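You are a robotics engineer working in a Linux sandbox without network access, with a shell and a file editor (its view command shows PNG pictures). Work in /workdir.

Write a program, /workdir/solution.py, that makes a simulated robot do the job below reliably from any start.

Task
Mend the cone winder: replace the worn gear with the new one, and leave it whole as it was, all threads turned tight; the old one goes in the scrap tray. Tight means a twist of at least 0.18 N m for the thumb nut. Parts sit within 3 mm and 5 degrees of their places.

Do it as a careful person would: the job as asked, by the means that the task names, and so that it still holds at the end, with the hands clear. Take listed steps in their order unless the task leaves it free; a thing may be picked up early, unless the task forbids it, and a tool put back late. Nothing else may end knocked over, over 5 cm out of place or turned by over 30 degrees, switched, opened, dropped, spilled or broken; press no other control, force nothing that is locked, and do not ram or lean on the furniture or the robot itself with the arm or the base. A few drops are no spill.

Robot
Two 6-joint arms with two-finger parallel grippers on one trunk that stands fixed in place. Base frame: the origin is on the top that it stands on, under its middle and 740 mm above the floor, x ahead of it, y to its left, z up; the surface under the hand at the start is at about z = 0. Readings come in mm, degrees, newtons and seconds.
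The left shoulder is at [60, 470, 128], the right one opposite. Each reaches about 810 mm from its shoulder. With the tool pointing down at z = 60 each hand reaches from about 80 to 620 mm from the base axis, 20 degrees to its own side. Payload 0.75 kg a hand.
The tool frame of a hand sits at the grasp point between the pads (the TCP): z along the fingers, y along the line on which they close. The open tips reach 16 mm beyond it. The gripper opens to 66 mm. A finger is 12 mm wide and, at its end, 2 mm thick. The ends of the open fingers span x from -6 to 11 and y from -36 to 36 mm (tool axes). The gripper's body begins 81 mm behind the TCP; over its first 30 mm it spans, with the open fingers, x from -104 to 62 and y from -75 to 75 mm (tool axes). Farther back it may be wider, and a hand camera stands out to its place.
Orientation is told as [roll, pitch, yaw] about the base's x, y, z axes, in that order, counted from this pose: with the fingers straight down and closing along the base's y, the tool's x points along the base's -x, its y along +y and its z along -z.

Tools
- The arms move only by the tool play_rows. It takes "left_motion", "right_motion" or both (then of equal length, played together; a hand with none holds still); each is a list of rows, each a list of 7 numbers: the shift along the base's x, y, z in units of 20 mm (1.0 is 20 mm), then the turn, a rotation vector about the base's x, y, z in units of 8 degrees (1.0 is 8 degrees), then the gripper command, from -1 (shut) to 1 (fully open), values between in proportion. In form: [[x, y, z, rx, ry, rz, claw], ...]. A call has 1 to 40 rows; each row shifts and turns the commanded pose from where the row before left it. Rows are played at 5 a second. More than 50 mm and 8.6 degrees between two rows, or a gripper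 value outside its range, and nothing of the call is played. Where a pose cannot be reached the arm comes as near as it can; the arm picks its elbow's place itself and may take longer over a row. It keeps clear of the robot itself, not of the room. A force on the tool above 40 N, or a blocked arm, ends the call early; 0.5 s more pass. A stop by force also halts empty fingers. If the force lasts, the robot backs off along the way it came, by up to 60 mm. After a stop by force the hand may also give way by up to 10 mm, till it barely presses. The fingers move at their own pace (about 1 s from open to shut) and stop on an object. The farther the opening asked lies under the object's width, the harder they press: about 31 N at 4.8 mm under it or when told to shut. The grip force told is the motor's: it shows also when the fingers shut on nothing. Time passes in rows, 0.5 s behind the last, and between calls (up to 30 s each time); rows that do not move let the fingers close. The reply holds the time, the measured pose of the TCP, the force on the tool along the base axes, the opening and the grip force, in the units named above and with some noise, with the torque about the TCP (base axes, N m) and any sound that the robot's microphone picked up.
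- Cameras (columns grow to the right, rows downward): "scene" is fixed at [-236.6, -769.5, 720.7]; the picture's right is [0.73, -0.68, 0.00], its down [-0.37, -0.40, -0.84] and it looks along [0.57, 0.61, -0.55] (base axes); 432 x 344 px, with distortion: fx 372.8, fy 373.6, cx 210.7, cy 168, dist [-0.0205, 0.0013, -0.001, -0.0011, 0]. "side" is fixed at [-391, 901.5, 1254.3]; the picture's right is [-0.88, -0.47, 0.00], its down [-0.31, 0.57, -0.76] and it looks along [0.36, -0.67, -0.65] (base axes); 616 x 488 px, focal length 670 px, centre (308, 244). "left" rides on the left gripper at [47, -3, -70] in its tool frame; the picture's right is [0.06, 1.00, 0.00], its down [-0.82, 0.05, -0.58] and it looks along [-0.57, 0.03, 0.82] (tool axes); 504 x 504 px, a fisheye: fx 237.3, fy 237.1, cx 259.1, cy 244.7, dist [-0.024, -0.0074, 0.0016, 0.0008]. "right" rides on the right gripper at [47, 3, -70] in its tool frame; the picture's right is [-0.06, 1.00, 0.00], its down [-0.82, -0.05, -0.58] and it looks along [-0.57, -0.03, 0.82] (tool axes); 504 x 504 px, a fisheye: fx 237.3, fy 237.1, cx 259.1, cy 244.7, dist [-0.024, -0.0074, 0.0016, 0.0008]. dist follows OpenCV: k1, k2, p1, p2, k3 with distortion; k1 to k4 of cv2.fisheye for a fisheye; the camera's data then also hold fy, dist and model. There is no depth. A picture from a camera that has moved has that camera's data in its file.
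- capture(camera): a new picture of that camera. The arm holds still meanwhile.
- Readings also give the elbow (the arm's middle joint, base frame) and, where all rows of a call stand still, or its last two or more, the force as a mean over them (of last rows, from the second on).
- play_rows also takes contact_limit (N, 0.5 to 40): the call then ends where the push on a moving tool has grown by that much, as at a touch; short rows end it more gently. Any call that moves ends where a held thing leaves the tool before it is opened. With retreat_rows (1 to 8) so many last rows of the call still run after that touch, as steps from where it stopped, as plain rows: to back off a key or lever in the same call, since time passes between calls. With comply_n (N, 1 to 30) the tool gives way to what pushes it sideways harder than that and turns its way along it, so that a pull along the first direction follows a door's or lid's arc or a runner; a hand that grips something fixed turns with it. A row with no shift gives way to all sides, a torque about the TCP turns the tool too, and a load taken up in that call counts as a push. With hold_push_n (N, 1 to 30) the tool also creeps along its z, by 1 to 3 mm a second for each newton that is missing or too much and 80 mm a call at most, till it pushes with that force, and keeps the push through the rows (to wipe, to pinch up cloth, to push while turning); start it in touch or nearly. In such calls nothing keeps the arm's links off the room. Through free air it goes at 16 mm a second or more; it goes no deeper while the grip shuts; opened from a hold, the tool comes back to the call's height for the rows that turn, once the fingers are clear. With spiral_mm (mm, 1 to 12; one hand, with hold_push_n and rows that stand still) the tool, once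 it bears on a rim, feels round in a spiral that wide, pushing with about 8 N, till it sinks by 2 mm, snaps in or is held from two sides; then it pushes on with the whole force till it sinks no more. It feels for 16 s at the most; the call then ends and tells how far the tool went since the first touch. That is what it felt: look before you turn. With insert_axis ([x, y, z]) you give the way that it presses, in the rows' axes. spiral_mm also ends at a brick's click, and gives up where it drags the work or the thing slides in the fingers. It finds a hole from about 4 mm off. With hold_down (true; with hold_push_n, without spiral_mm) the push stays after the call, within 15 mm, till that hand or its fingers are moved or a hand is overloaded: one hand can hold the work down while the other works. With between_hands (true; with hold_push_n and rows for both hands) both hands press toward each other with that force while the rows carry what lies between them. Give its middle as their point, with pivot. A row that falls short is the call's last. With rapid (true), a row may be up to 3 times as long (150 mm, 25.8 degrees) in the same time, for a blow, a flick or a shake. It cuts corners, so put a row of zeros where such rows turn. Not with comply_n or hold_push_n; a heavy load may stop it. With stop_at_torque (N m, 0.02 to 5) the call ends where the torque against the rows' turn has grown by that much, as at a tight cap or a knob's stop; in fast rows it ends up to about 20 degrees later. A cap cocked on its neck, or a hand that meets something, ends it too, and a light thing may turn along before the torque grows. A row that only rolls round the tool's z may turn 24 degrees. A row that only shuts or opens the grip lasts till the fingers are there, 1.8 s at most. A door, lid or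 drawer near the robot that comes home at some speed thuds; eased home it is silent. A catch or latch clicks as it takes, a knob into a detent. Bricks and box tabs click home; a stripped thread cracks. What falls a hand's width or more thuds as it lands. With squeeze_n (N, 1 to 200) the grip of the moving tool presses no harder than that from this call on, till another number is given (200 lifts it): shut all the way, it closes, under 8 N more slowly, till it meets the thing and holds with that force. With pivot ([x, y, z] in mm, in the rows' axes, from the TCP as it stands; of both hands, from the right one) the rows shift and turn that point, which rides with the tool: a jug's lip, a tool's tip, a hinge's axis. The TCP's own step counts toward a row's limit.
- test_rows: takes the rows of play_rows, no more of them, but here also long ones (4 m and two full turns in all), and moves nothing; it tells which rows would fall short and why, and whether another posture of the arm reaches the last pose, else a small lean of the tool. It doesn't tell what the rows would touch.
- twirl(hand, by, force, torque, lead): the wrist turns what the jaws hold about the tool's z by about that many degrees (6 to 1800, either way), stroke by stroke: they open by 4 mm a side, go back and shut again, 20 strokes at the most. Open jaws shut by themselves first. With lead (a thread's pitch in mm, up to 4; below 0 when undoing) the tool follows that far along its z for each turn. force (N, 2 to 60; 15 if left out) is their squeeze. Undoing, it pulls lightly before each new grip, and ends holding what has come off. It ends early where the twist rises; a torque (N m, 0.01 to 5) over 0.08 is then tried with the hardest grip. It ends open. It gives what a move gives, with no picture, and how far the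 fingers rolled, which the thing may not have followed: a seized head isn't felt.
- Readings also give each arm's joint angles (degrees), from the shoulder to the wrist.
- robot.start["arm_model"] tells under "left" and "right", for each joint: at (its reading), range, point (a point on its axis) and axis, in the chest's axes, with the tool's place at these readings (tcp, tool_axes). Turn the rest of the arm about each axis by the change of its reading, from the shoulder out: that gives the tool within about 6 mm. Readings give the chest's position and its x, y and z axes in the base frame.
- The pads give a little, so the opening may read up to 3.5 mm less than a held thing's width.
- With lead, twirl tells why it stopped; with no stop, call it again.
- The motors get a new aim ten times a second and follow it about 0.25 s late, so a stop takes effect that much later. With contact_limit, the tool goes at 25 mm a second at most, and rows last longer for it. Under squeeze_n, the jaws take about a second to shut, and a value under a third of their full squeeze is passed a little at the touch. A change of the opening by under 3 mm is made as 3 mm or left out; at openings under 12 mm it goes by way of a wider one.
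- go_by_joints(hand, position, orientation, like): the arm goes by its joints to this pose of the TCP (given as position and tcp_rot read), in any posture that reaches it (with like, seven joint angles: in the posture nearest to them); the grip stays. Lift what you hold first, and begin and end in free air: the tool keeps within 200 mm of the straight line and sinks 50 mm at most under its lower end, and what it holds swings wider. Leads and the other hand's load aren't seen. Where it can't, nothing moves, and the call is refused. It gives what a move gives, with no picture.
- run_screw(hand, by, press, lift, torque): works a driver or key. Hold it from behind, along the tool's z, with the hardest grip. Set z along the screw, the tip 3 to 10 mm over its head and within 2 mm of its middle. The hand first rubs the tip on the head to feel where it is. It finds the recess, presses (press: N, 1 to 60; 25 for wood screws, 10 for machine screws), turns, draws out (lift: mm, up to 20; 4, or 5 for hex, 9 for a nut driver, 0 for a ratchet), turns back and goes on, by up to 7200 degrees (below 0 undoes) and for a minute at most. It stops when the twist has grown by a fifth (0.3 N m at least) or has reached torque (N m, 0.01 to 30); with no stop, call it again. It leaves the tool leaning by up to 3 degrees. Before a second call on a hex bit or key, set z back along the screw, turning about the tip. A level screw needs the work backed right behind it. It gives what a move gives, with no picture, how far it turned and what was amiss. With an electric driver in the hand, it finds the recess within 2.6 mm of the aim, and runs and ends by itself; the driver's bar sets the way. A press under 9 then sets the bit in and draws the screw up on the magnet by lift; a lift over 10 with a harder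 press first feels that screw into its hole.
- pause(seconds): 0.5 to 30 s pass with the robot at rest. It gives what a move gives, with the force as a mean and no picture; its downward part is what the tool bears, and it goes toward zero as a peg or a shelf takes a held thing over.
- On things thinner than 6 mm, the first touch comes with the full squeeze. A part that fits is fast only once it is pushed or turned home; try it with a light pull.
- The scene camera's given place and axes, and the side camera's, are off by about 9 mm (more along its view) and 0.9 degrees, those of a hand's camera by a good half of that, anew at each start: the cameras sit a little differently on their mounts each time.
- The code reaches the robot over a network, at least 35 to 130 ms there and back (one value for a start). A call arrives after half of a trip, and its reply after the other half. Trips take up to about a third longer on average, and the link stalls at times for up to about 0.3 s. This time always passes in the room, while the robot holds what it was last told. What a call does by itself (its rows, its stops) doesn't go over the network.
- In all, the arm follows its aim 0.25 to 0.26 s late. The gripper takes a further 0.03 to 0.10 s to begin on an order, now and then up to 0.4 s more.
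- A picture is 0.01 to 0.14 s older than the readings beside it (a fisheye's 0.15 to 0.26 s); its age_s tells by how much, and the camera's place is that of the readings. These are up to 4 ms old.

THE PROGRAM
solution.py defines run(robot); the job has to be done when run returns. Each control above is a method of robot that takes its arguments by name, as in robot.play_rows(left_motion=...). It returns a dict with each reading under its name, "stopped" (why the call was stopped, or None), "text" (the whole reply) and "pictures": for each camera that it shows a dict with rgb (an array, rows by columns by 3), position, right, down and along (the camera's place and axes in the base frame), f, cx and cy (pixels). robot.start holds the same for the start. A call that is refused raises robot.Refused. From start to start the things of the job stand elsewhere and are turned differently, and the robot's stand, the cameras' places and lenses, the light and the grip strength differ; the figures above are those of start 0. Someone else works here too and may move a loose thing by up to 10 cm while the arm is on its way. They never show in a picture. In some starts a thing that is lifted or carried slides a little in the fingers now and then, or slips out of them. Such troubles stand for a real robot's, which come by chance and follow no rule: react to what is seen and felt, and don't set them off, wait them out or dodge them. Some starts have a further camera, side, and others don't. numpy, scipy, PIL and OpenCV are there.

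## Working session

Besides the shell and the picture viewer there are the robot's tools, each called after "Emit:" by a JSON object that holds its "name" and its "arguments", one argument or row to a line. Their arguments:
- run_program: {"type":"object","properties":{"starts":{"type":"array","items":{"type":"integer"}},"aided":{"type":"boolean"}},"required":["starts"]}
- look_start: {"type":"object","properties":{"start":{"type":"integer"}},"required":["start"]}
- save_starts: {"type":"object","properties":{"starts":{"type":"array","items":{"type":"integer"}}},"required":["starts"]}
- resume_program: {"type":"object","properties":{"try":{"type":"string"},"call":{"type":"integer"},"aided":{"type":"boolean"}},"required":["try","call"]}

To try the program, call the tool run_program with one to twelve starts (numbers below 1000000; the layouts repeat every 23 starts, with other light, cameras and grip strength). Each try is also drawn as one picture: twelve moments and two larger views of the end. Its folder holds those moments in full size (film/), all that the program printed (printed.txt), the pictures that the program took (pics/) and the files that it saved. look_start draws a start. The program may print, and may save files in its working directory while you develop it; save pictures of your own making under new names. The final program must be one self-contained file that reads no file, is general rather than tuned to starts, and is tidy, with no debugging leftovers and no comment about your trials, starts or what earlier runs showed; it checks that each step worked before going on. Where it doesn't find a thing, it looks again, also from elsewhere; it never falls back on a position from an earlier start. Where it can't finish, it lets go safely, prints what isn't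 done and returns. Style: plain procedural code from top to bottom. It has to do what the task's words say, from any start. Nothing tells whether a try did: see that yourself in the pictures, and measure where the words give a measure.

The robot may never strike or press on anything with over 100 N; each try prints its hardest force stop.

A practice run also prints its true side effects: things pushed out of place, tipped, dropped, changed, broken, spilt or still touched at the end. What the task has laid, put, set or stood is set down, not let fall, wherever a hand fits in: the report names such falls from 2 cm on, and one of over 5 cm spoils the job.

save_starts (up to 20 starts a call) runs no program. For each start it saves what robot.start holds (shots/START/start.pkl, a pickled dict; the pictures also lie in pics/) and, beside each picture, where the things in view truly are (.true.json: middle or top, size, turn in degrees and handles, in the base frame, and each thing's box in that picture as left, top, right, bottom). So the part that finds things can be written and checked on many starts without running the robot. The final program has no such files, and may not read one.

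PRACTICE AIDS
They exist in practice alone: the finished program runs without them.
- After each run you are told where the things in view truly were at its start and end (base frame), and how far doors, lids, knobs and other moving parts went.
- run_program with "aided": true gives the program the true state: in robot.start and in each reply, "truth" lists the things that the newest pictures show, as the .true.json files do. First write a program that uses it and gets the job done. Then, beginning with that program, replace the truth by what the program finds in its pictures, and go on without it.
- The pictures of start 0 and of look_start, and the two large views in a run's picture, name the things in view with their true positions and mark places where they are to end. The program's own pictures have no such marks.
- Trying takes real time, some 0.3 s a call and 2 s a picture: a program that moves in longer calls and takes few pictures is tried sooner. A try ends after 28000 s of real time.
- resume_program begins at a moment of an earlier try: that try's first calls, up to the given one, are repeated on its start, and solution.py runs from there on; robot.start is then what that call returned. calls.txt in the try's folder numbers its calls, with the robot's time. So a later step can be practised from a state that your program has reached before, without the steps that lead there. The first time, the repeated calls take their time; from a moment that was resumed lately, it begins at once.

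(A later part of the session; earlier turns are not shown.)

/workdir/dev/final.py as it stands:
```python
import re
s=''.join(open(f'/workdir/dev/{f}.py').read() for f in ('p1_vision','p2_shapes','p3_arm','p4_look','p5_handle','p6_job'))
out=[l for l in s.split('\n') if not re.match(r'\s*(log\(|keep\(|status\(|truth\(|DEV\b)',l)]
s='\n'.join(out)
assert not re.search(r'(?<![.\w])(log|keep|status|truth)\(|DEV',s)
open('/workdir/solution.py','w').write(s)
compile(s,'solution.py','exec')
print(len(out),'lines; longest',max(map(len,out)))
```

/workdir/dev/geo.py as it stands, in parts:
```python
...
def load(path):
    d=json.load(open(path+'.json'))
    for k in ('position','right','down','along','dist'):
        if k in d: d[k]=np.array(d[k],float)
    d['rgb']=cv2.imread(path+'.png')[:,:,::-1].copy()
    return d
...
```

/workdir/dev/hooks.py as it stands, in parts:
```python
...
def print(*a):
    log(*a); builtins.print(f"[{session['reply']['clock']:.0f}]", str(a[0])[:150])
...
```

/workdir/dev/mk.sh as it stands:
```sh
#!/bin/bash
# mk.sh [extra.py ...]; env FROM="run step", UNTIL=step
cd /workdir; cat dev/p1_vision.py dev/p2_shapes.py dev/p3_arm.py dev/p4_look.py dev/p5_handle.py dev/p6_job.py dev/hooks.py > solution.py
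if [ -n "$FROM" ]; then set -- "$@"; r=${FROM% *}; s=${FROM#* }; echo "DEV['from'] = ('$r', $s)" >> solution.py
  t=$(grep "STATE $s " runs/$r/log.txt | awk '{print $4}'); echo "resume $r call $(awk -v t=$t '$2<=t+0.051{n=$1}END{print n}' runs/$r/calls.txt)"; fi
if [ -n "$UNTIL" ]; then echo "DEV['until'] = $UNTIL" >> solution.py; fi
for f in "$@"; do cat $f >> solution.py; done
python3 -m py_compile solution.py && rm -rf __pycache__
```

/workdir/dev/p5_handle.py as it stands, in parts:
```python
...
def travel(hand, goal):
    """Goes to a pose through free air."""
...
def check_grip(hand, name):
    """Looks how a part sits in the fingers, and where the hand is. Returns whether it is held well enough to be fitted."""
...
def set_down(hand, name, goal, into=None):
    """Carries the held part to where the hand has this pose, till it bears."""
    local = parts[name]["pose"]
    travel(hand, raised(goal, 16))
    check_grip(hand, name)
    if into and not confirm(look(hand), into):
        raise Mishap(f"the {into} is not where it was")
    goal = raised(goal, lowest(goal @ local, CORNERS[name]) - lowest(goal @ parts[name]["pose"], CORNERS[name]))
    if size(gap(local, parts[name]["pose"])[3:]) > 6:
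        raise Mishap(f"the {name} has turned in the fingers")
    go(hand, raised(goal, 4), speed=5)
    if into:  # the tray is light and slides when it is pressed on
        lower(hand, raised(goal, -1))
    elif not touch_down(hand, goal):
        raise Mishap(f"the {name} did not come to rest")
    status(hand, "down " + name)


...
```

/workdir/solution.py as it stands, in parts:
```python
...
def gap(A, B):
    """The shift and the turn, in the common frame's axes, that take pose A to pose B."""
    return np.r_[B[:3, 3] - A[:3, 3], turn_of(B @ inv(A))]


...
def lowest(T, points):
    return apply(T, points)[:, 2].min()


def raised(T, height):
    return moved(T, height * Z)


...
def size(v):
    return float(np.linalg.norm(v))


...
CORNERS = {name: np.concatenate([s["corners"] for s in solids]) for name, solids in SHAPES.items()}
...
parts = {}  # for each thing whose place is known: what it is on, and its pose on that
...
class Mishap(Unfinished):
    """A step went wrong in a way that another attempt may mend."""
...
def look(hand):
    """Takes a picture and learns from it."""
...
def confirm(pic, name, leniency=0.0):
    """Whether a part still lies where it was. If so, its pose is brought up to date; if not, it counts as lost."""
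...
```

Emit:
{"name": "run_program", "arguments": {
  "starts": [684,685,686,687,688,689,690,691,692,693,694,695]
}}

```text
start 684: the program ran to its end; ended at 1054 s after 605 calls; force stops 0; side effects: none; picture: runs/077_start684/film.png
truly, at the start (base frame, mm): drive gear middle [255.0, 82.0, 58.0], turned -90.0 degrees; spindle gear middle [255.0, -40.0, 58.0], turned -90.0 degrees; new gear middle [147.0, -233.0, 17.0], turned -123.0 degrees; bridge plate middle [255.0, 30.0, 62.0], turned -90.0 degrees; thumb nut middle [255.0, 10.0, 75.0], turned -90.0 degrees; winding head middle [255.0, -40.0, 104.0], turned -90.0 degrees; winder crank middle [255.0, 99.0, 96.0], turned -90.0 degrees; worn gear middle [255.0, 10.0, 44.0], turned -84.0 degrees; scrap tray top [270.0, -340.0, 15.0], turned -90.0 degrees; cone winder base middle [255.0, 30.0, 44.0], turned -90.0 degrees; scrap tray middle [270.0, -340.0, 22.0], turned -90.0 degrees; cone winder project board middle [320.0, -70.0, 6.0], turned -90.0 degrees; cone winder leaflet middle [571.0, -388.0, 133.0], turned -90.0 degrees; blue t-shirt middle [422.0, 421.0, 34.0], its own corners (two of the hem, then the upper outer ends) [[422.0, 352.0, 2.0], [422.0, 409.0, 1.0], [516.0, 450.0, 1.0], [340.0, 362.0, 5.0]], the middle of its top edge [427.0, 512.0, 2.0], 21% lying open; paper tape roll middle [650.0, 220.0, 8.0], turned -90.0 degrees; ribbon reel middle [640.0, 315.0, 11.0], turned -20.0 degrees
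truly, at the end (base frame, mm): drive gear middle [255.0, 81.0, 58.0], turned -90.0 degrees; spindle gear middle [255.0, -41.0, 58.0], turned -90.0 degrees; new gear middle [255.0, 9.0, 44.0], turned -123.0 degrees; bridge plate middle [255.0, 29.0, 62.0], turned -90.0 degrees; thumb nut middle [255.0, 9.0, 75.0], turned 6.0 degrees; winding head middle [255.0, -41.0, 104.0], turned -91.0 degrees; winder crank middle [255.0, 98.0, 96.0], turned -90.0 degrees; worn gear middle [270.0, -341.0, 27.0], turned -85.0 degrees; scrap tray top [270.0, -340.0, 15.0], turned -90.0 degrees; scrap tray middle [270.0, -340.0, 22.0], turned -90.0 degrees; cone winder project board middle [320.0, -71.0, 6.0], turned -90.0 degrees; cone winder base middle [255.0, 29.0, 44.0], turned -90.0 degrees; blue t-shirt middle [422.0, 421.0, 34.0], its own corners (two of the hem, then the upper outer ends) [[422.0, 352.0, 2.0], [422.0, 409.0, 1.0], [516.0, 450.0, 1.0], [340.0, 362.0, 5.0]], the middle of its top edge [427.0, 512.0, 2.0], 21% lying open; cone winder leaflet middle [571.0, -388.0, 133.0], turned -90.0 degrees; ribbon reel middle [640.0, 315.0, 11.0], turned -20.0 degrees; paper tape roll middle [650.0, 220.0, 8.0], turned -90.0 degrees
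The cone winder is mended, and the worn gear is in the scrap tray.

start 685: the program ran to its end; ended at 1101 s after 650 calls; force stops 0; side effects: none; picture: runs/077_start685/film.png
truly, at the start (base frame, mm): drive gear middle [255.0, 82.0, 58.0], turned -90.0 degrees; spindle gear middle [255.0, -40.0, 58.0], turned -90.0 degrees; new gear middle [233.0, -226.0, 23.0], turned 59.0 degrees; bridge plate middle [255.0, 30.0, 62.0], turned -90.0 degrees; thumb nut middle [255.0, 10.0, 75.0], turned -90.0 degrees; winding head middle [255.0, -40.0, 104.0], turned -90.0 degrees; winder crank middle [255.0, 99.0, 96.0], turned -90.0 degrees; worn gear middle [255.0, 10.0, 44.0], turned -84.0 degrees; scrap tray top [270.0, -340.0, 15.0], turned -90.0 degrees; cone winder base middle [255.0, 30.0, 44.0], turned -90.0 degrees; scrap tray middle [270.0, -340.0, 22.0], turned -90.0 degrees; cone winder project board middle [320.0, -70.0, 6.0], turned -90.0 degrees; cone winder leaflet middle [583.0, -390.0, 133.0], turned -92.0 degrees; paper tape roll middle [650.0, 220.0, 8.0], turned -90.0 degrees; blue t-shirt middle [422.0, 421.0, 34.0], its own corners (two of the hem, then the upper outer ends) [[422.0, 352.0, 2.0], [422.0, 409.0, 1.0], [516.0, 450.0, 1.0], [340.0, 362.0, 5.0]], the middle of its top edge [427.0, 512.0, 2.0], 21% lying open; ribbon reel middle [640.0, 315.0, 11.0], turned -20.0 degrees
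truly, at the end (base frame, mm): drive gear middle [255.0, 83.0, 58.0], turned -91.0 degrees; spindle gear middle [255.0, -39.0, 58.0], turned -91.0 degrees; new gear middle [255.0, 11.0, 44.0], turned 60.0 degrees; bridge plate middle [255.0, 31.0, 62.0], turned -90.0 degrees; thumb nut middle [255.0, 11.0, 75.0], turned 30.0 degrees; winding head middle [255.0, -39.0, 103.0], turned -92.0 degrees; winder crank middle [255.0, 100.0, 96.0], turned -90.0 degrees; worn gear middle [271.0, -338.0, 27.0], turned -86.0 degrees; scrap tray top [270.0, -340.0, 15.0], turned -90.0 degrees; scrap tray middle [270.0, -340.0, 22.0], turned -90.0 degrees; cone winder project board middle [320.0, -70.0, 6.0], turned -90.0 degrees; cone winder base middle [255.0, 31.0, 44.0], turned -90.0 degrees; blue t-shirt middle [422.0, 421.0, 34.0], its own corners (two of the hem, then the upper outer ends) [[422.0, 352.0, 2.0], [422.0, 409.0, 1.0], [516.0, 450.0, 1.0], [340.0, 362.0, 5.0]], the middle of its top edge [427.0, 512.0, 2.0], 21% lying open; cone winder leaflet middle [583.0, -390.0, 133.0], turned -92.0 degrees; ribbon reel middle [640.0, 315.0, 11.0], turned -20.0 degrees; paper tape roll middle [650.0, 220.0, 8.0], turned -90.0 degrees
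The cone winder is mended, and the worn gear is in the scrap tray.

start 686: the program ran to its end; ended at 996 s after 580 calls; force stops 0; side effects: none; picture: runs/077_start686/film.png
truly, at the start (base frame, mm): drive gear middle [255.0, 82.0, 58.0], turned -90.0 degrees; spindle gear middle [255.0, -40.0, 58.0], turned -90.0 degrees; new gear middle [169.0, -183.0, 20.0], turned 26.0 degrees; bridge plate middle [255.0, 30.0, 62.0], turned -90.0 degrees; thumb nut middle [255.0, 10.0, 75.0], turned -90.0 degrees; winding head middle [255.0, -40.0, 104.0], turned -90.0 degrees; winder crank middle [255.0, 99.0, 96.0], turned -90.0 degrees; worn gear middle [255.0, 10.0, 44.0], turned -84.0 degrees; scrap tray top [270.0, -340.0, 15.0], turned -90.0 degrees; cone winder base middle [255.0, 30.0, 44.0], turned -90.0 degrees; cone winder leaflet middle [585.0, -390.0, 133.0], turned -90.0 degrees; scrap tray middle [270.0, -340.0, 22.0], turned -90.0 degrees; cone winder project board middle [320.0, -70.0, 6.0], turned -90.0 degrees; blue t-shirt middle [422.0, 421.0, 34.0], its own corners (two of the hem, then the upper outer ends) [[422.0, 352.0, 2.0], [422.0, 409.0, 1.0], [516.0, 450.0, 1.0], [340.0, 362.0, 5.0]], the middle of its top edge [427.0, 512.0, 2.0], 21% lying open; paper tape roll middle [650.0, 220.0, 8.0], turned -90.0 degrees; ribbon reel middle [640.0, 315.0, 11.0], turned -20.0 degrees
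truly, at the end (base frame, mm): drive gear middle [255.0, 83.0, 58.0], turned -90.0 degrees; spindle gear middle [255.0, -39.0, 58.0], turned -91.0 degrees; new gear middle [255.0, 11.0, 44.0], turned -52.0 degrees; bridge plate middle [255.0, 31.0, 62.0], turned -90.0 degrees; thumb nut middle [255.0, 11.0, 75.0], turned -58.0 degrees; winding head middle [255.0, -39.0, 103.0], turned -91.0 degrees; winder crank middle [255.0, 100.0, 96.0], turned -90.0 degrees; worn gear middle [271.0, -337.0, 27.0], turned -89.0 degrees; scrap tray top [270.0, -340.0, 15.0], turned -90.0 degrees; scrap tray middle [270.0, -340.0, 22.0], turned -90.0 degrees; cone winder project board middle [320.0, -70.0, 6.0], turned -90.0 degrees; cone winder base middle [255.0, 31.0, 44.0], turned -90.0 degrees; blue t-shirt middle [422.0, 421.0, 34.0], its own corners (two of the hem, then the upper outer ends) [[422.0, 352.0, 2.0], [422.0, 409.0, 1.0], [516.0, 450.0, 1.0], [340.0, 362.0, 5.0]], the middle of its top edge [427.0, 512.0, 2.0], 21% lying open; cone winder leaflet middle [585.0, -390.0, 133.0], turned -90.0 degrees; ribbon reel middle [640.0, 315.0, 11.0], turned -20.0 degrees; paper tape roll middle [650.0, 220.0, 8.0], turned -90.0 degrees
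Mishap: the nut is not where it was
The cone winder is mended, and the worn gear is in the scrap tray.

start 687: the program ran to its end; ended at 1121 s after 660 calls; force stops 1, the hardest at 45 N; side effects: none; picture: runs/077_start687/film.png
truly, at the start (base frame, mm): drive gear middle [255.0, 82.0, 58.0], turned -90.0 degrees; spindle gear middle [255.0, -40.0, 58.0], turned -90.0 degrees; new gear middle [158.0, -232.0, 18.0], turned -126.0 degrees; bridge plate middle [255.0, 30.0, 62.0], turned -90.0 degrees; thumb nut middle [255.0, 10.0, 75.0], turned -90.0 degrees; winding head middle [255.0, -40.0, 104.0], turned -90.0 degrees; winder crank middle [255.0, 99.0, 96.0], turned -90.0 degrees; worn gear middle [255.0, 10.0, 44.0], turned -84.0 degrees; scrap tray top [270.0, -340.0, 15.0], turned -90.0 degrees; cone winder base middle [255.0, 30.0, 44.0], turned -90.0 degrees; cone winder project board middle [320.0, -70.0, 6.0], turned -90.0 degrees; scrap tray middle [270.0, -340.0, 22.0], turned -90.0 degrees; cone winder leaflet middle [581.0, -376.0, 133.0], turned -91.0 degrees; paper tape roll middle [650.0, 220.0, 8.0], turned -90.0 degrees; blue t-shirt middle [422.0, 421.0, 34.0], its own corners (two of the hem, then the upper outer ends) [[422.0, 352.0, 2.0], [422.0, 409.0, 1.0], [516.0, 450.0, 1.0], [340.0, 362.0, 5.0]], the middle of its top edge [427.0, 512.0, 2.0], 21% lying open
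truly, at the end (base frame, mm): drive gear middle [254.0, 84.0, 58.0], turned -94.0 degrees; spindle gear middle [253.0, -38.0, 58.0], turned -91.0 degrees; new gear middle [254.0, 12.0, 44.0], turned 165.0 degrees; bridge plate middle [254.0, 32.0, 62.0], turned -91.0 degrees; thumb nut middle [253.0, 13.0, 75.0], turned 41.0 degrees; winding head middle [253.0, -37.0, 103.0], turned -92.0 degrees; winder crank middle [254.0, 101.0, 96.0], turned -90.0 degrees; worn gear middle [270.0, -338.0, 27.0], turned -89.0 degrees; scrap tray top [270.0, -339.0, 15.0], turned -90.0 degrees; scrap tray middle [270.0, -339.0, 22.0], turned -90.0 degrees; cone winder project board middle [320.0, -69.0, 6.0], turned -90.0 degrees; cone winder base middle [254.0, 33.0, 44.0], turned -90.0 degrees; blue t-shirt middle [422.0, 421.0, 34.0], its own corners (two of the hem, then the upper outer ends) [[422.0, 352.0, 2.0], [422.0, 409.0, 1.0], [516.0, 450.0, 1.0], [340.0, 362.0, 5.0]], the middle of its top edge [427.0, 512.0, 2.0], 21% lying open; cone winder leaflet middle [581.0, -376.0, 133.0], turned -91.0 degrees; ribbon reel middle [640.0, 315.0, 11.0], turned -20.0 degrees; paper tape roll middle [650.0, 220.0, 8.0], turned -90.0 degrees
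Mishap: the right arm was stopped on its way (stopped in row 14 (right hand): the force on the tool passed its limit at 45 N (the readings are from after the stop); the commanded pose is now the measured one)
Mishap: the head has turned in the fingers
The cone winder is mended, and the worn gear is in the scrap tray.

start 688: the program ran to its end; ended at 1092 s after 651 calls; force stops 0; side effects: none; picture: runs/077_start688/film.png
truly, at the start (base frame, mm): drive gear middle [255.0, 82.0, 58.0], turned -90.0 degrees; spindle gear middle [255.0, -40.0, 58.0], turned -90.0 degrees; new gear middle [207.0, -186.0, 23.0], turned -54.0 degrees; bridge plate middle [255.0, 30.0, 62.0], turned -90.0 degrees; thumb nut middle [255.0, 10.0, 75.0], turned -90.0 degrees; winding head middle [255.0, -40.0, 104.0], turned -90.0 degrees; winder crank middle [255.0, 99.0, 96.0], turned -90.0 degrees; worn gear middle [255.0, 10.0, 44.0], turned -84.0 degrees; scrap tray top [270.0, -340.0, 15.0], turned -90.0 degrees; cone winder project board middle [320.0, -70.0, 6.0], turned -90.0 degrees; cone winder base middle [255.0, 30.0, 44.0], turned -90.0 degrees; scrap tray middle [270.0, -340.0, 22.0], turned -90.0 degrees; cone winder leaflet middle [585.0, -390.0, 133.0], turned -90.0 degrees; blue t-shirt middle [422.0, 421.0, 34.0], its own corners (two of the hem, then the upper outer ends) [[422.0, 352.0, 2.0], [422.0, 409.0, 1.0], [516.0, 450.0, 1.0], [340.0, 362.0, 5.0]], the middle of its top edge [427.0, 512.0, 2.0], 21% lying open; paper tape roll middle [650.0, 220.0, 8.0], turned -90.0 degrees; ribbon reel middle [640.0, 315.0, 11.0], turned -20.0 degrees
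truly, at the end (base frame, mm): drive gear middle [255.0, 81.0, 58.0], turned -92.0 degrees; spindle gear middle [255.0, -41.0, 58.0], turned -93.0 degrees; new gear middle [255.0, 9.0, 44.0], turned -55.0 degrees; bridge plate middle [254.0, 30.0, 62.0], turned -90.0 degrees; thumb nut middle [255.0, 9.0, 75.0], turned -69.0 degrees; winding head middle [255.0, -41.0, 104.0], turned -92.0 degrees; winder crank middle [255.0, 98.0, 96.0], turned -90.0 degrees; worn gear middle [270.0, -340.0, 27.0], turned -84.0 degrees; scrap tray top [270.0, -341.0, 15.0], turned -90.0 degrees; scrap tray middle [270.0, -341.0, 22.0], turned -90.0 degrees; cone winder project board middle [320.0, -71.0, 6.0], turned -90.0 degrees; cone winder base middle [255.0, 29.0, 44.0], turned -90.0 degrees; blue t-shirt middle [422.0, 421.0, 34.0], its own corners (two of the hem, then the upper outer ends) [[422.0, 352.0, 2.0], [422.0, 409.0, 1.0], [516.0, 450.0, 1.0], [340.0, 362.0, 5.0]], the middle of its top edge [427.0, 512.0, 2.0], 21% lying open; cone winder leaflet middle [585.0, -390.0, 133.0], turned -90.0 degrees; ribbon reel middle [640.0, 315.0, 11.0], turned -20.0 degrees; paper tape roll middle [650.0, 220.0, 8.0], turned -90.0 degrees
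The cone winder is mended, and the worn gear is in the scrap tray.

start 689: the program ran to its end; ended at 998 s after 592 calls; force stops 0; side effects: none; picture: runs/077_start689/film.png
truly, at the start (base frame, mm): drive gear middle [255.0, 82.0, 58.0], turned -90.0 degrees; spindle gear middle [255.0, -40.0, 58.0], turned -90.0 degrees; new gear middle [150.0, -220.0, 18.0], turned 100.0 degrees; bridge plate middle [255.0, 30.0, 62.0], turned -90.0 degrees; thumb nut middle [255.0, 10.0, 75.0], turned -90.0 degrees; winding head middle [255.0, -40.0, 104.0], turned -90.0 degrees; winder crank middle [255.0, 99.0, 96.0], turned -90.0 degrees; worn gear middle [255.0, 10.0, 44.0], turned -84.0 degrees; scrap tray top [276.0, -259.0, 15.0], turned -93.0 degrees; cone winder base middle [255.0, 30.0, 44.0], turned -90.0 degrees; scrap tray middle [276.0, -259.0, 22.0], turned -93.0 degrees; cone winder project board middle [320.0, -70.0, 6.0], turned -90.0 degrees; cone winder leaflet middle [585.0, -390.0, 133.0], turned -90.0 degrees; blue t-shirt middle [422.0, 421.0, 34.0], its own corners (two of the hem, then the upper outer ends) [[422.0, 352.0, 2.0], [422.0, 409.0, 1.0], [516.0, 450.0, 1.0], [340.0, 362.0, 5.0]], the middle of its top edge [427.0, 512.0, 2.0], 21% lying open
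truly, at the end (base frame, mm): drive gear middle [255.0, 83.0, 58.0], turned -92.0 degrees; spindle gear middle [254.0, -39.0, 58.0], turned -91.0 degrees; new gear middle [254.0, 11.0, 44.0], turned 26.0 degrees; bridge plate middle [255.0, 31.0, 62.0], turned -90.0 degrees; thumb nut middle [254.0, 11.0, 75.0], turned -132.0 degrees; winding head middle [254.0, -38.0, 103.0], turned -91.0 degrees; winder crank middle [255.0, 100.0, 96.0], turned -90.0 degrees; worn gear middle [276.0, -259.0, 27.0], turned -84.0 degrees; scrap tray top [276.0, -259.0, 15.0], turned -93.0 degrees; scrap tray middle [276.0, -259.0, 22.0], turned -93.0 degrees; cone winder project board middle [320.0, -70.0, 6.0], turned -90.0 degrees; cone winder base middle [254.0, 31.0, 44.0], turned -90.0 degrees; blue t-shirt middle [422.0, 421.0, 34.0], its own corners (two of the hem, then the upper outer ends) [[422.0, 352.0, 2.0], [422.0, 409.0, 1.0], [516.0, 450.0, 1.0], [340.0, 362.0, 5.0]], the middle of its top edge [427.0, 512.0, 2.0], 21% lying open; cone winder leaflet middle [585.0, -390.0, 133.0], turned -90.0 degrees; ribbon reel middle [640.0, 315.0, 11.0], turned -20.0 degrees; paper tape roll middle [650.0, 220.0, 8.0], turned -90.0 degrees
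The cone winder is mended, and the worn gear is in the scrap tray.

start 690: the program ran to its end; ended at 948 s after 578 calls; force stops 0; side effects: none; picture: runs/077_start690/film.png
truly, at the start (base frame, mm): drive gear middle [255.0, 82.0, 58.0], turned -90.0 degrees; spindle gear middle [255.0, -40.0, 58.0], turned -90.0 degrees; new gear middle [208.0, -172.0, 23.0], turned -121.0 degrees; bridge plate middle [255.0, 30.0, 62.0], turned -90.0 degrees; thumb nut middle [255.0, 10.0, 75.0], turned -90.0 degrees; winding head middle [255.0, -40.0, 104.0], turned -90.0 degrees; winder crank middle [255.0, 99.0, 96.0], turned -90.0 degrees; worn gear middle [255.0, 10.0, 44.0], turned -84.0 degrees; scrap tray top [270.0, -340.0, 15.0], turned -90.0 degrees; cone winder project board middle [320.0, -70.0, 6.0], turned -90.0 degrees; cone winder base middle [255.0, 30.0, 44.0], turned -90.0 degrees; scrap tray middle [270.0, -340.0, 22.0], turned -90.0 degrees; cone winder leaflet middle [574.0, -405.0, 133.0], turned -90.0 degrees; blue t-shirt middle [422.0, 421.0, 34.0], its own corners (two of the hem, then the upper outer ends) [[422.0, 352.0, 2.0], [422.0, 409.0, 1.0], [516.0, 450.0, 1.0], [340.0, 362.0, 5.0]], the middle of its top edge [427.0, 512.0, 2.0], 21% lying open
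truly, at the end (base frame, mm): drive gear middle [255.0, 81.0, 58.0], turned -90.0 degrees; spindle gear middle [255.0, -40.0, 58.0], turned -90.0 degrees; new gear middle [255.0, 9.0, 44.0], turned -120.0 degrees; bridge plate middle [256.0, 29.0, 62.0], turned -90.0 degrees; thumb nut middle [255.0, 10.0, 75.0], turned -54.0 degrees; winding head middle [255.0, -40.0, 103.0], turned -93.0 degrees; winder crank middle [255.0, 98.0, 96.0], turned -90.0 degrees; worn gear middle [271.0, -341.0, 27.0], turned -84.0 degrees; scrap tray top [270.0, -340.0, 15.0], turned -90.0 degrees; scrap tray middle [270.0, -340.0, 22.0], turned -90.0 degrees; cone winder project board middle [320.0, -70.0, 6.0], turned -90.0 degrees; cone winder base middle [255.0, 30.0, 44.0], turned -90.0 degrees; blue t-shirt middle [422.0, 421.0, 34.0], its own corners (two of the hem, then the upper outer ends) [[422.0, 352.0, 2.0], [422.0, 409.0, 1.0], [516.0, 450.0, 1.0], [340.0, 362.0, 5.0]], the middle of its top edge [427.0, 512.0, 2.0], 21% lying open; cone winder leaflet middle [574.0, -405.0, 133.0], turned -90.0 degrees; ribbon reel middle [640.0, 315.0, 11.0], turned -20.0 degrees; paper tape roll middle [650.0, 220.0, 8.0], turned -90.0 degrees
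Mishap: the head has turned in the fingers
The cone winder is mended, and the worn gear is in the scrap tray.

start 691: the program ran to its end; ended at 1015 s after 625 calls; force stops 0; side effects: none; picture: runs/077_start691/film.png
truly, at the start (base frame, mm): drive gear middle [255.0, 82.0, 58.0], turned -90.0 degrees; spindle gear middle [255.0, -40.0, 58.0], turned -90.0 degrees; new gear middle [161.0, -240.0, 19.0], turned -94.0 degrees; bridge plate middle [255.0, 30.0, 62.0], turned -90.0 degrees; thumb nut middle [255.0, 10.0, 75.0], turned -90.0 degrees; winding head middle [255.0, -40.0, 104.0], turned -90.0 degrees; winder crank middle [255.0, 99.0, 96.0], turned -90.0 degrees; worn gear middle [255.0, 10.0, 44.0], turned -84.0 degrees; scrap tray top [270.0, -340.0, 15.0], turned -90.0 degrees; cone winder base middle [255.0, 30.0, 44.0], turned -90.0 degrees; scrap tray middle [270.0, -340.0, 22.0], turned -90.0 degrees; cone winder project board middle [320.0, -70.0, 6.0], turned -90.0 degrees; cone winder leaflet middle [580.0, -402.0, 133.0], turned -91.0 degrees; paper tape roll middle [650.0, 220.0, 8.0], turned -90.0 degrees; blue t-shirt middle [422.0, 421.0, 34.0], its own corners (two of the hem, then the upper outer ends) [[422.0, 352.0, 2.0], [422.0, 409.0, 1.0], [516.0, 450.0, 1.0], [340.0, 362.0, 5.0]], the middle of its top edge [427.0, 512.0, 2.0], 21% lying open; ribbon reel middle [640.0, 315.0, 11.0], turned -20.0 degrees
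truly, at the end (base frame, mm): drive gear middle [255.0, 82.0, 58.0], turned -92.0 degrees; spindle gear middle [255.0, -40.0, 58.0], turned -90.0 degrees; new gear middle [255.0, 11.0, 44.0], turned -169.0 degrees; bridge plate middle [254.0, 31.0, 62.0], turned -90.0 degrees; thumb nut middle [255.0, 10.0, 75.0], turned 8.0 degrees; winding head middle [255.0, -39.0, 103.0], turned -91.0 degrees; winder crank middle [255.0, 99.0, 96.0], turned -90.0 degrees; worn gear middle [271.0, -339.0, 27.0], turned -84.0 degrees; scrap tray top [270.0, -340.0, 15.0], turned -90.0 degrees; scrap tray middle [270.0, -340.0, 22.0], turned -90.0 degrees; cone winder project board middle [320.0, -70.0, 6.0], turned -90.0 degrees; cone winder base middle [255.0, 30.0, 44.0], turned -90.0 degrees; blue t-shirt middle [422.0, 421.0, 34.0], its own corners (two of the hem, then the upper outer ends) [[422.0, 352.0, 2.0], [422.0, 409.0, 1.0], [516.0, 450.0, 1.0], [340.0, 362.0, 5.0]], the middle of its top edge [427.0, 512.0, 2.0], 21% lying open; cone winder leaflet middle [580.0, -402.0, 133.0], turned -91.0 degrees; paper tape roll middle [650.0, 220.0, 8.0], turned -90.0 degrees
The cone winder is mended, and the worn gear is in the scrap tray.

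start 692: the program ran to its end; ended at 985 s after 598 calls; force stops 0; side effects: none; picture: runs/077_start692/film.png
truly, at the start (base frame, mm): drive gear middle [255.0, 82.0, 58.0], turned -90.0 degrees; spindle gear middle [255.0, -40.0, 58.0], turned -90.0 degrees; new gear middle [234.0, -227.0, 23.0], turned 104.0 degrees; bridge plate middle [255.0, 30.0, 62.0], turned -90.0 degrees; thumb nut middle [255.0, 10.0, 75.0], turned -90.0 degrees; winding head middle [255.0, -40.0, 104.0], turned -90.0 degrees; winder crank middle [255.0, 99.0, 96.0], turned -90.0 degrees; worn gear middle [255.0, 10.0, 44.0], turned -84.0 degrees; scrap tray top [270.0, -340.0, 15.0], turned -90.0 degrees; cone winder base middle [255.0, 30.0, 44.0], turned -90.0 degrees; cone winder project board middle [320.0, -70.0, 6.0], turned -90.0 degrees; scrap tray middle [270.0, -340.0, 22.0], turned -90.0 degrees; cone winder leaflet middle [584.0, -412.0, 133.0], turned -90.0 degrees; blue t-shirt middle [422.0, 421.0, 34.0], its own corners (two of the hem, then the upper outer ends) [[422.0, 352.0, 2.0], [422.0, 409.0, 1.0], [516.0, 450.0, 1.0], [340.0, 362.0, 5.0]], the middle of its top edge [427.0, 512.0, 2.0], 21% lying open; paper tape roll middle [650.0, 220.0, 8.0], turned -90.0 degrees; ribbon reel middle [640.0, 315.0, 11.0], turned -20.0 degrees
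truly, at the end (base frame, mm): drive gear middle [255.0, 82.0, 58.0], turned -90.0 degrees; spindle gear middle [255.0, -40.0, 58.0], turned -90.0 degrees; new gear middle [255.0, 10.0, 44.0], turned 104.0 degrees; bridge plate middle [256.0, 30.0, 62.0], turned -90.0 degrees; thumb nut middle [255.0, 10.0, 75.0], turned 13.0 degrees; winding head middle [255.0, -40.0, 103.0], turned -91.0 degrees; winder crank middle [255.0, 99.0, 96.0], turned -90.0 degrees; worn gear middle [271.0, -339.0, 27.0], turned -84.0 degrees; scrap tray top [270.0, -340.0, 15.0], turned -90.0 degrees; scrap tray middle [270.0, -340.0, 22.0], turned -90.0 degrees; cone winder project board middle [320.0, -70.0, 6.0], turned -90.0 degrees; cone winder base middle [255.0, 30.0, 44.0], turned -90.0 degrees; blue t-shirt middle [422.0, 421.0, 34.0], its own corners (two of the hem, then the upper outer ends) [[422.0, 352.0, 2.0], [422.0, 409.0, 1.0], [516.0, 450.0, 1.0], [340.0, 362.0, 5.0]], the middle of its top edge [427.0, 512.0, 2.0], 21% lying open; cone winder leaflet middle [584.0, -412.0, 133.0], turned -90.0 degrees; ribbon reel middle [640.0, 315.0, 11.0], turned -20.0 degrees; paper tape roll middle [650.0, 220.0, 8.0], turned -90.0 degrees
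The cone winder is mended, and the worn gear is in the scrap tray.

start 693: the program ran to its end; ended at 1032 s after 611 calls; force stops 0; side effects: none; picture: runs/077_start693/film.png
truly, at the start (base frame, mm): drive gear middle [255.0, 82.0, 58.0], turned -90.0 degrees; spindle gear middle [255.0, -40.0, 58.0], turned -90.0 degrees; new gear middle [148.0, -176.0, 17.0], turned 3.0 degrees; bridge plate middle [255.0, 30.0, 62.0], turned -90.0 degrees; thumb nut middle [255.0, 10.0, 75.0], turned -90.0 degrees; winding head middle [255.0, -40.0, 104.0], turned -90.0 degrees; winder crank middle [255.0, 99.0, 96.0], turned -90.0 degrees; worn gear middle [255.0, 10.0, 44.0], turned -84.0 degrees; scrap tray top [270.0, -340.0, 15.0], turned -90.0 degrees; cone winder base middle [255.0, 30.0, 44.0], turned -90.0 degrees; cone winder project board middle [320.0, -70.0, 6.0], turned -90.0 degrees; scrap tray middle [270.0, -340.0, 22.0], turned -90.0 degrees; blue t-shirt middle [422.0, 421.0, 34.0], its own corners (two of the hem, then the upper outer ends) [[422.0, 352.0, 2.0], [422.0, 409.0, 1.0], [516.0, 450.0, 1.0], [340.0, 362.0, 5.0]], the middle of its top edge [427.0, 512.0, 2.0], 21% lying open; cone winder leaflet middle [585.0, -390.0, 133.0], turned -90.0 degrees; paper tape roll middle [650.0, 220.0, 8.0], turned -90.0 degrees; ribbon reel middle [640.0, 315.0, 11.0], turned -20.0 degrees
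truly, at the end (base frame, mm): drive gear middle [255.0, 81.0, 58.0], turned -91.0 degrees; spindle gear middle [254.0, -41.0, 58.0], turned -90.0 degrees; new gear middle [255.0, 10.0, 44.0], turned -73.0 degrees; bridge plate middle [255.0, 29.0, 62.0], turned -90.0 degrees; thumb nut middle [254.0, 9.0, 75.0], turned -132.0 degrees; winding head middle [254.0, -41.0, 103.0], turned -106.0 degrees; winder crank middle [255.0, 98.0, 96.0], turned -91.0 degrees; worn gear middle [270.0, -339.0, 27.0], turned -87.0 degrees; scrap tray top [270.0, -340.0, 15.0], turned -90.0 degrees; scrap tray middle [270.0, -340.0, 22.0], turned -90.0 degrees; cone winder project board middle [320.0, -70.0, 6.0], turned -90.0 degrees; cone winder base middle [254.0, 29.0, 44.0], turned -90.0 degrees; blue t-shirt middle [422.0, 421.0, 34.0], its own corners (two of the hem, then the upper outer ends) [[422.0, 352.0, 2.0], [422.0, 409.0, 1.0], [516.0, 450.0, 1.0], [340.0, 362.0, 5.0]], the middle of its top edge [427.0, 512.0, 2.0], 21% lying open; cone winder leaflet middle [585.0, -390.0, 133.0], turned -90.0 degrees; ribbon reel middle [640.0, 315.0, 11.0], turned -20.0 degrees; paper tape roll middle [650.0, 220.0, 8.0], turned -90.0 degrees
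The cone winder is mended, and the worn gear is in the scrap tray.

start 694: the program ran to its end; ended at 1041 s after 620 calls; force stops 0; side effects: none; picture: runs/077_start694/film.png
truly, at the start (base frame, mm): drive gear middle [255.0, 82.0, 58.0], turned -90.0 degrees; spindle gear middle [255.0, -40.0, 58.0], turned -90.0 degrees; new gear middle [186.0, -207.0, 23.0], turned 177.0 degrees; bridge plate middle [255.0, 30.0, 62.0], turned -90.0 degrees; thumb nut middle [255.0, 10.0, 75.0], turned -90.0 degrees; winding head middle [255.0, -40.0, 104.0], turned -90.0 degrees; winder crank middle [255.0, 99.0, 96.0], turned -90.0 degrees; worn gear middle [255.0, 10.0, 44.0], turned -84.0 degrees; scrap tray top [270.0, -340.0, 15.0], turned -90.0 degrees; cone winder base middle [255.0, 30.0, 44.0], turned -90.0 degrees; cone winder project board middle [320.0, -70.0, 6.0], turned -90.0 degrees; scrap tray middle [270.0, -340.0, 22.0], turned -90.0 degrees; blue t-shirt middle [422.0, 421.0, 34.0], its own corners (two of the hem, then the upper outer ends) [[422.0, 352.0, 2.0], [422.0, 409.0, 1.0], [516.0, 450.0, 1.0], [340.0, 362.0, 5.0]], the middle of its top edge [427.0, 512.0, 2.0], 21% lying open; paper tape roll middle [650.0, 220.0, 8.0], turned -90.0 degrees; cone winder leaflet middle [586.0, -409.0, 133.0], turned -89.0 degrees; ribbon reel middle [640.0, 315.0, 11.0], turned -20.0 degrees
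truly, at the end (base frame, mm): drive gear middle [254.0, 83.0, 58.0], turned -91.0 degrees; spindle gear middle [253.0, -39.0, 58.0], turned -91.0 degrees; new gear middle [253.0, 11.0, 44.0], turned 175.0 degrees; bridge plate middle [254.0, 31.0, 62.0], turned -91.0 degrees; thumb nut middle [253.0, 11.0, 75.0], turned -139.0 degrees; winding head middle [253.0, -39.0, 103.0], turned -94.0 degrees; winder crank middle [254.0, 100.0, 96.0], turned -90.0 degrees; worn gear middle [270.0, -339.0, 27.0], turned -86.0 degrees; scrap tray top [270.0, -340.0, 15.0], turned -90.0 degrees; scrap tray middle [270.0, -340.0, 22.0], turned -90.0 degrees; cone winder project board middle [320.0, -70.0, 6.0], turned -90.0 degrees; cone winder base middle [253.0, 31.0, 44.0], turned -91.0 degrees; blue t-shirt middle [422.0, 421.0, 34.0], its own corners (two of the hem, then the upper outer ends) [[422.0, 352.0, 2.0], [422.0, 409.0, 1.0], [516.0, 450.0, 1.0], [340.0, 362.0, 5.0]], the middle of its top edge [427.0, 512.0, 2.0], 21% lying open; cone winder leaflet middle [586.0, -409.0, 133.0], turned -89.0 degrees; ribbon reel middle [640.0, 315.0, 11.0], turned -20.0 degrees; paper tape roll middle [650.0, 220.0, 8.0], turned -90.0 degrees
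Mishap: the right arm was stopped on its way (stopped in row 9 (right hand): the held thing left the tool; the commanded pose is now the measured one)
The cone winder is mended, and the worn gear is in the scrap tray.

start 695: the program ran to its end; ended at 985 s after 582 calls; force stops 0; side effects: none; picture: runs/077_start695/film.png
truly, at the start (base frame, mm): drive gear middle [255.0, 82.0, 58.0], turned -90.0 degrees; spindle gear middle [255.0, -40.0, 58.0], turned -90.0 degrees; new gear middle [240.0, -200.0, 23.0], turned -90.0 degrees; bridge plate middle [255.0, 30.0, 62.0], turned -90.0 degrees; thumb nut middle [255.0, 10.0, 75.0], turned -90.0 degrees; winding head middle [255.0, -40.0, 104.0], turned -90.0 degrees; winder crank middle [255.0, 99.0, 96.0], turned -90.0 degrees; worn gear middle [255.0, 10.0, 44.0], turned -84.0 degrees; scrap tray top [270.0, -340.0, 15.0], turned -90.0 degrees; cone winder base middle [255.0, 30.0, 44.0], turned -90.0 degrees; cone winder project board middle [320.0, -70.0, 6.0], turned -90.0 degrees; scrap tray middle [270.0, -340.0, 22.0], turned -90.0 degrees; cone winder leaflet middle [577.0, -378.0, 133.0], turned -89.0 degrees; paper tape roll middle [650.0, 220.0, 8.0], turned -90.0 degrees; blue t-shirt middle [422.0, 421.0, 34.0], its own corners (two of the hem, then the upper outer ends) [[422.0, 352.0, 2.0], [422.0, 409.0, 1.0], [516.0, 450.0, 1.0], [340.0, 362.0, 5.0]], the middle of its top edge [427.0, 512.0, 2.0], 21% lying open; ribbon reel middle [640.0, 315.0, 11.0], turned -20.0 degrees
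truly, at the end (base frame, mm): drive gear middle [255.0, 82.0, 58.0], turned -92.0 degrees; spindle gear middle [254.0, -40.0, 58.0], turned -90.0 degrees; new gear middle [255.0, 10.0, 44.0], turned -91.0 degrees; bridge plate middle [255.0, 31.0, 62.0], turned -90.0 degrees; thumb nut middle [255.0, 10.0, 75.0], turned 13.0 degrees; winding head middle [254.0, -40.0, 103.0], turned -91.0 degrees; winder crank middle [255.0, 99.0, 96.0], turned -90.0 degrees; worn gear middle [271.0, -339.0, 27.0], turned -86.0 degrees; scrap tray top [270.0, -340.0, 15.0], turned -90.0 degrees; scrap tray middle [270.0, -340.0, 22.0], turned -90.0 degrees; cone winder project board middle [320.0, -70.0, 6.0], turned -90.0 degrees; cone winder base middle [255.0, 30.0, 44.0], turned -90.0 degrees; blue t-shirt middle [422.0, 421.0, 34.0], its own corners (two of the hem, then the upper outer ends) [[422.0, 352.0, 2.0], [422.0, 409.0, 1.0], [516.0, 450.0, 1.0], [340.0, 362.0, 5.0]], the middle of its top edge [427.0, 512.0, 2.0], 21% lying open; cone winder leaflet middle [577.0, -378.0, 133.0], turned -89.0 degrees; ribbon reel middle [640.0, 315.0, 11.0], turned -20.0 degrees; paper tape roll middle [650.0, 220.0, 8.0], turned -90.0 degrees
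The cone winder is mended, and the worn gear is in the scrap tray.
```

```bash
cd /workdir; ls runs/077_start687 runs/077_start687/film | head -30; grep -v "play_rows$\|capture$\|go_by_joints$" runs/077_start687/calls.txt | head; ls runs/077_start687/pics | grep png | tr '\n' ' ' | cut -c1-1500; grep -c capture runs/077_start687/calls.txt
```

```text
runs/077_start687:
calls.txt
film
film.png
pics
printed.txt
solution.py

runs/077_start687/film:
00_0s.png
01_44s.png
02_84s.png
03_130s.png
04_181s.png
05_266s.png
06_370s.png
07_508s.png
08_704s.png
09_823s.png
10_964s.png
11_1121s.png
000_left.png 000_right.png 000_scene.png 000_side.png 005_right.png 008_right.png 010_right.png 013_right.png 015_right.png 018_right.png 021_right.png 024_right.png 031_left.png 033_left.png 036_left.png 039_left.png 042_left.png 045_left.png 047_left.png 052_right.png 055_right.png 058_right.png 061_right.png 065_left.png 073_right.png 075_right.png 084_right.png 098_right.png 105_right.png 115_right.png 124_left.png 126_left.png 136_left.png 145_left.png 155_left.png 169_left.png 188_left.png 198_left.png 209_left.png 231_left.png 254_left.png 272_left.png 282_left.png 284_left.png 299_left.png 301_left.png 308_right.png 310_right.png 318_right.png 321_right.png 323_right.png 324_right.png 330_right.png 333_right.png 336_right.png 338_right.png 344_right.png 346_right.png 349_right.png 355_right.png 364_right.png 372_right.png 380_right.png 387_right.png 396_right.png 410_right.png 412_left.png 417_left.png 421_left.png 434_left.png 437_left.png 442_left.png 444_left.png 450_left.png 454_left.png 457_left.png 471_left.png 497_left.png 520_left.png 543_left.png 566_left.png 590_left.png 610_left.png 622_left.png 628_right.png 631_right.png 633_right.png 640_right.png 642_right.png 648_right.png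 666_right.png 670_left.png 674_left.png 676_left.png 683_left.png 687_left.png 690_left.png 708_left.png 712_right.png 715_right.png 
96
```

```bash
cd /workdir; sed -n 62,92p runs/077_start687/calls.txt | paste -s | tr '\t' ';'; python3 - <<'E'
import cv2,json,numpy as np
n=['075','084','098','105']
ims=[cv2.imread(f'/workdir/runs/077_start687/pics/{k}_right.png') for k in n]
for k in n: print(k,json.load(open(f'/workdir/runs/077_start687/pics/{k}_right.json'))['position'])
cv2.imwrite('/workdir/v/a1.png',np.vstack([np.hstack(ims[:2]),np.hstack(ims[2:])]))
E
```

```text
62 134.7 s play_rows;63 136.9 s play_rows;64 137.7 s play_rows;65 138.1 s capture;66 139.1 s play_rows;67 141.1 s play_rows;68 145.8 s play_rows;69 147.3 s play_rows;70 151.1 s play_rows;71 151.9 s play_rows;72 152.7 s play_rows;73 153.9 s play_rows;74 155.5 s play_rows;75 157.1 s play_rows;76 157.9 s go_by_joints;77 158.4 s capture;78 161.4 s play_rows;79 162.2 s play_rows;80 163.0 s play_rows;81 164.6 s play_rows;82 167.7 s play_rows;83 168.1 s capture;84 169.7 s play_rows;85 170.7 s play_rows;86 171.6 s play_rows;87 172.7 s play_rows;88 174.3 s play_rows;89 175.9 s play_rows;90 181.0 s play_rows;91 181.5 s capture;92 182.8 s play_rows
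075 [253.1, -52.2, 192.4]
084 [252.9, -40.0, 217.0]
098 [351.9, -153.7, 160.9]
105 [343.3, -177.1, 165.3]
```

View /workdir/v/a1.png

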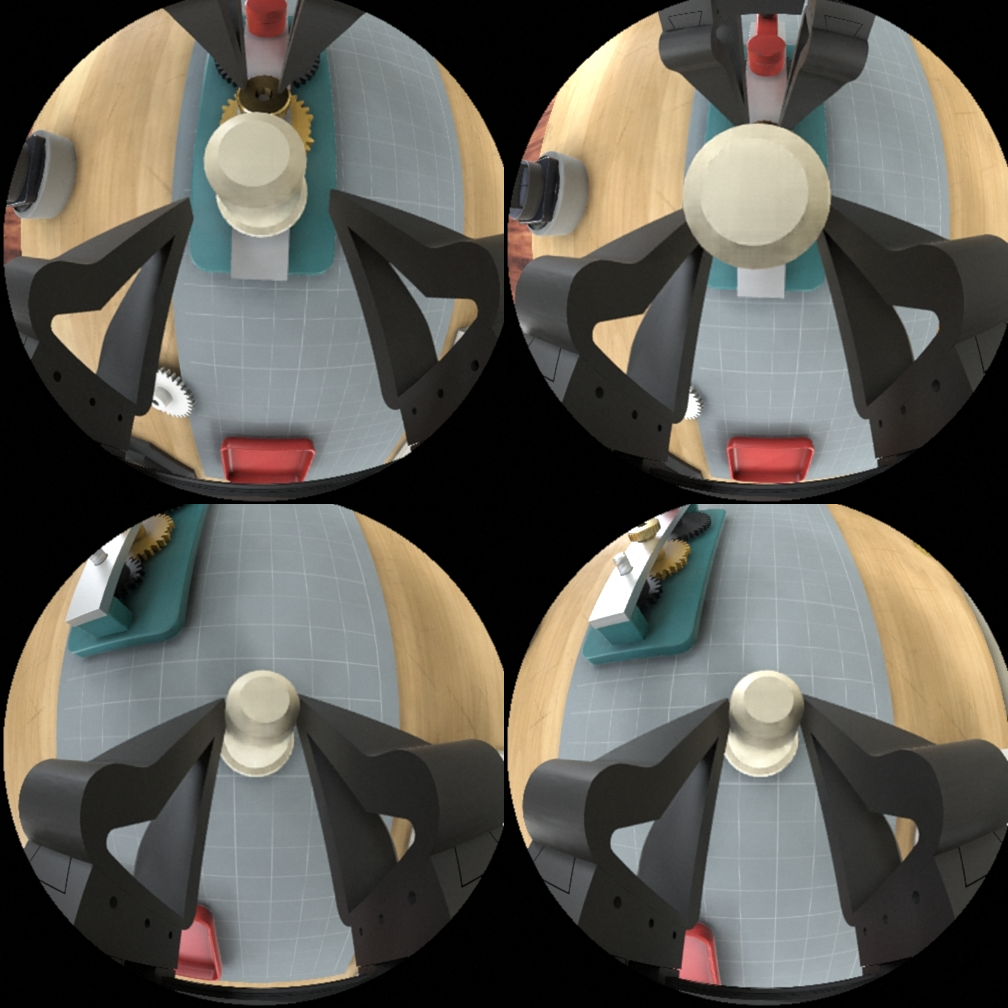

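```bash
cd /workdir/dev; python3 - <<'E'
def sub(f,a,b):
    s=open(f).read(); assert s.count(a)==1,(f,a,s.count(a)); open(f,'w').write(s.replace(a,b))
sub('p5_handle.py','''    local = parts[name]["pose"]
    travel(hand, raised(goal, 16))
    check_grip(hand, name)
    if into and not confirm(look(hand), into):
        raise Mishap(f"the {into} is not where it was")
    goal = raised(goal, lowest(goal @ local, CORNERS[name]) - lowest(goal @ parts[name]["pose"], CORNERS[name]))
    if size(gap(local, parts[name]["pose"])[3:]) > 6:
        raise Mishap(f"the {name} has turned in the fingers")
''','''    for height in [70, 16] if name == "head" else [16]:  # the tapered head can slide a long way down in the fingers
        local = parts[name]["pose"]
        travel(hand, raised(goal, height))
        check_grip(hand, name)
        goal = raised(goal, lowest(goal @ local, CORNERS[name]) - lowest(goal @ parts[name]["pose"], CORNERS[name]))
        if size(gap(local, parts[name]["pose"])[3:]) > 6:
            raise Mishap(f"the {name} has turned in the fingers")
    if into and not confirm(look(hand), into):
        raise Mishap(f"the {into} is not where it was")
''')
E
cd ..; UNTIL=4 dev/mk.sh
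```

```text
(no output)
```

Emit:
{"name": "run_program", "arguments": {
  "starts": [687],
  "aided": true
}}

```text
start 687: the program ran to its end; ended at 162 s after 79 calls; force stops 0; side effects: none; picture: runs/078_start687/film.png
truly, at the start (base frame, mm): drive gear middle [255.0, 82.0, 58.0], turned -90.0 degrees; spindle gear middle [255.0, -40.0, 58.0], turned -90.0 degrees; new gear middle [158.0, -232.0, 18.0], turned -126.0 degrees; bridge plate middle [255.0, 30.0, 62.0], turned -90.0 degrees; thumb nut middle [255.0, 10.0, 75.0], turned -90.0 degrees; winding head middle [255.0, -40.0, 104.0], turned -90.0 degrees; winder crank middle [255.0, 99.0, 96.0], turned -90.0 degrees; worn gear middle [255.0, 10.0, 44.0], turned -84.0 degrees; scrap tray top [270.0, -340.0, 15.0], turned -90.0 degrees; cone winder base middle [255.0, 30.0, 44.0], turned -90.0 degrees; cone winder project board middle [320.0, -70.0, 6.0], turned -90.0 degrees; scrap tray middle [270.0, -340.0, 22.0], turned -90.0 degrees; cone winder leaflet middle [581.0, -376.0, 133.0], turned -91.0 degrees; paper tape roll middle [650.0, 220.0, 8.0], turned -90.0 degrees; blue t-shirt middle [422.0, 421.0, 34.0], its own corners (two of the hem, then the upper outer ends) [[422.0, 352.0, 2.0], [422.0, 409.0, 1.0], [516.0, 450.0, 1.0], [340.0, 362.0, 5.0]], the middle of its top edge [427.0, 512.0, 2.0], 21% lying open
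truly, at the end (base frame, mm): drive gear middle [255.0, 82.0, 58.0], turned -90.0 degrees; spindle gear middle [255.0, -40.0, 58.0], turned -91.0 degrees; new gear middle [158.0, -232.0, 18.0], turned -126.0 degrees; bridge plate middle [255.0, 30.0, 62.0], turned -90.0 degrees; thumb nut middle [255.0, 10.0, 75.0], turned -90.0 degrees; winding head middle [355.0, -154.0, 46.0], turned -91.0 degrees; winder crank middle [255.0, 99.0, 96.0], turned -90.0 degrees; worn gear middle [255.0, 10.0, 44.0], turned -84.0 degrees; scrap tray top [270.0, -340.0, 15.0], turned -90.0 degrees; cone winder project board middle [320.0, -70.0, 6.0], turned -90.0 degrees; scrap tray middle [270.0, -340.0, 22.0], turned -90.0 degrees; cone winder base middle [255.0, 30.0, 44.0], turned -90.0 degrees; cone winder leaflet middle [581.0, -376.0, 133.0], turned -91.0 degrees; blue t-shirt middle [422.0, 421.0, 34.0], its own corners (two of the hem, then the upper outer ends) [[422.0, 352.0, 2.0], [422.0, 409.0, 1.0], [516.0, 450.0, 1.0], [340.0, 362.0, 5.0]], the middle of its top edge [427.0, 512.0, 2.0], 21% lying open; ribbon reel middle [640.0, 315.0, 11.0], turned -20.0 degrees; paper tape roll middle [650.0, 220.0, 8.0], turned -90.0 degrees
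[162] The cone winder is mended, and the worn gear is in the scrap tray.
```

```bash
cd /workdir; awk '/pull right/,/STATE 4/' runs/078_start687/log.txt | grep -v "look " | cut -c1-150; mkdir -p dev/old/ctx15b; cp dev/p?_*.py dev/old/ctx15b/; python3 dev/final.py; cp solution.py dev/old/final_079.py; md5sum solution.py
```

```text
[138] pull right [  1.97 -54.64 132.89] [ 24.27  25.   -83.43] F [-0.6, -0.5, -2.5] M [0.01, -0.04, -0.03] w 34.8 32.7 None ['heard: pop']
[139] grip head 26 0.9 [-0.46 -0.07  0.46 -0.16  0.36 -0.09] 29
[143] route left [  3.  31. 156.] [ 20. 230. 195.] 45 at 195 14
[149] route right [  1. -54. 146.] [ 101. -174.  104.] -86 at 146 14
[152] grip head 24 0.75 [-0.02 -0.01  0.05 -0.02  0.05 -0.01] 29
[152] route right [ 101. -174.  104.] [ 101. -174.   50.] -86 at 104 14
[154] grip head 29 0.91 [ 0.01 -0.    0.01 -0.    0.   -0.  ] 29
[158] down head right [ 100.78 -172.7    34.1 ] [ 21.81  24.06 -83.82] F [0.4, -1.2, 6.4] M [-0.1, 0.19, 0.09] w 34.8 32.9 None []
[162] STATE 4 162.0
2028 lines; longest 126
e0daa4ff52109d22a5ff6dfb783932f9  solution.py
```

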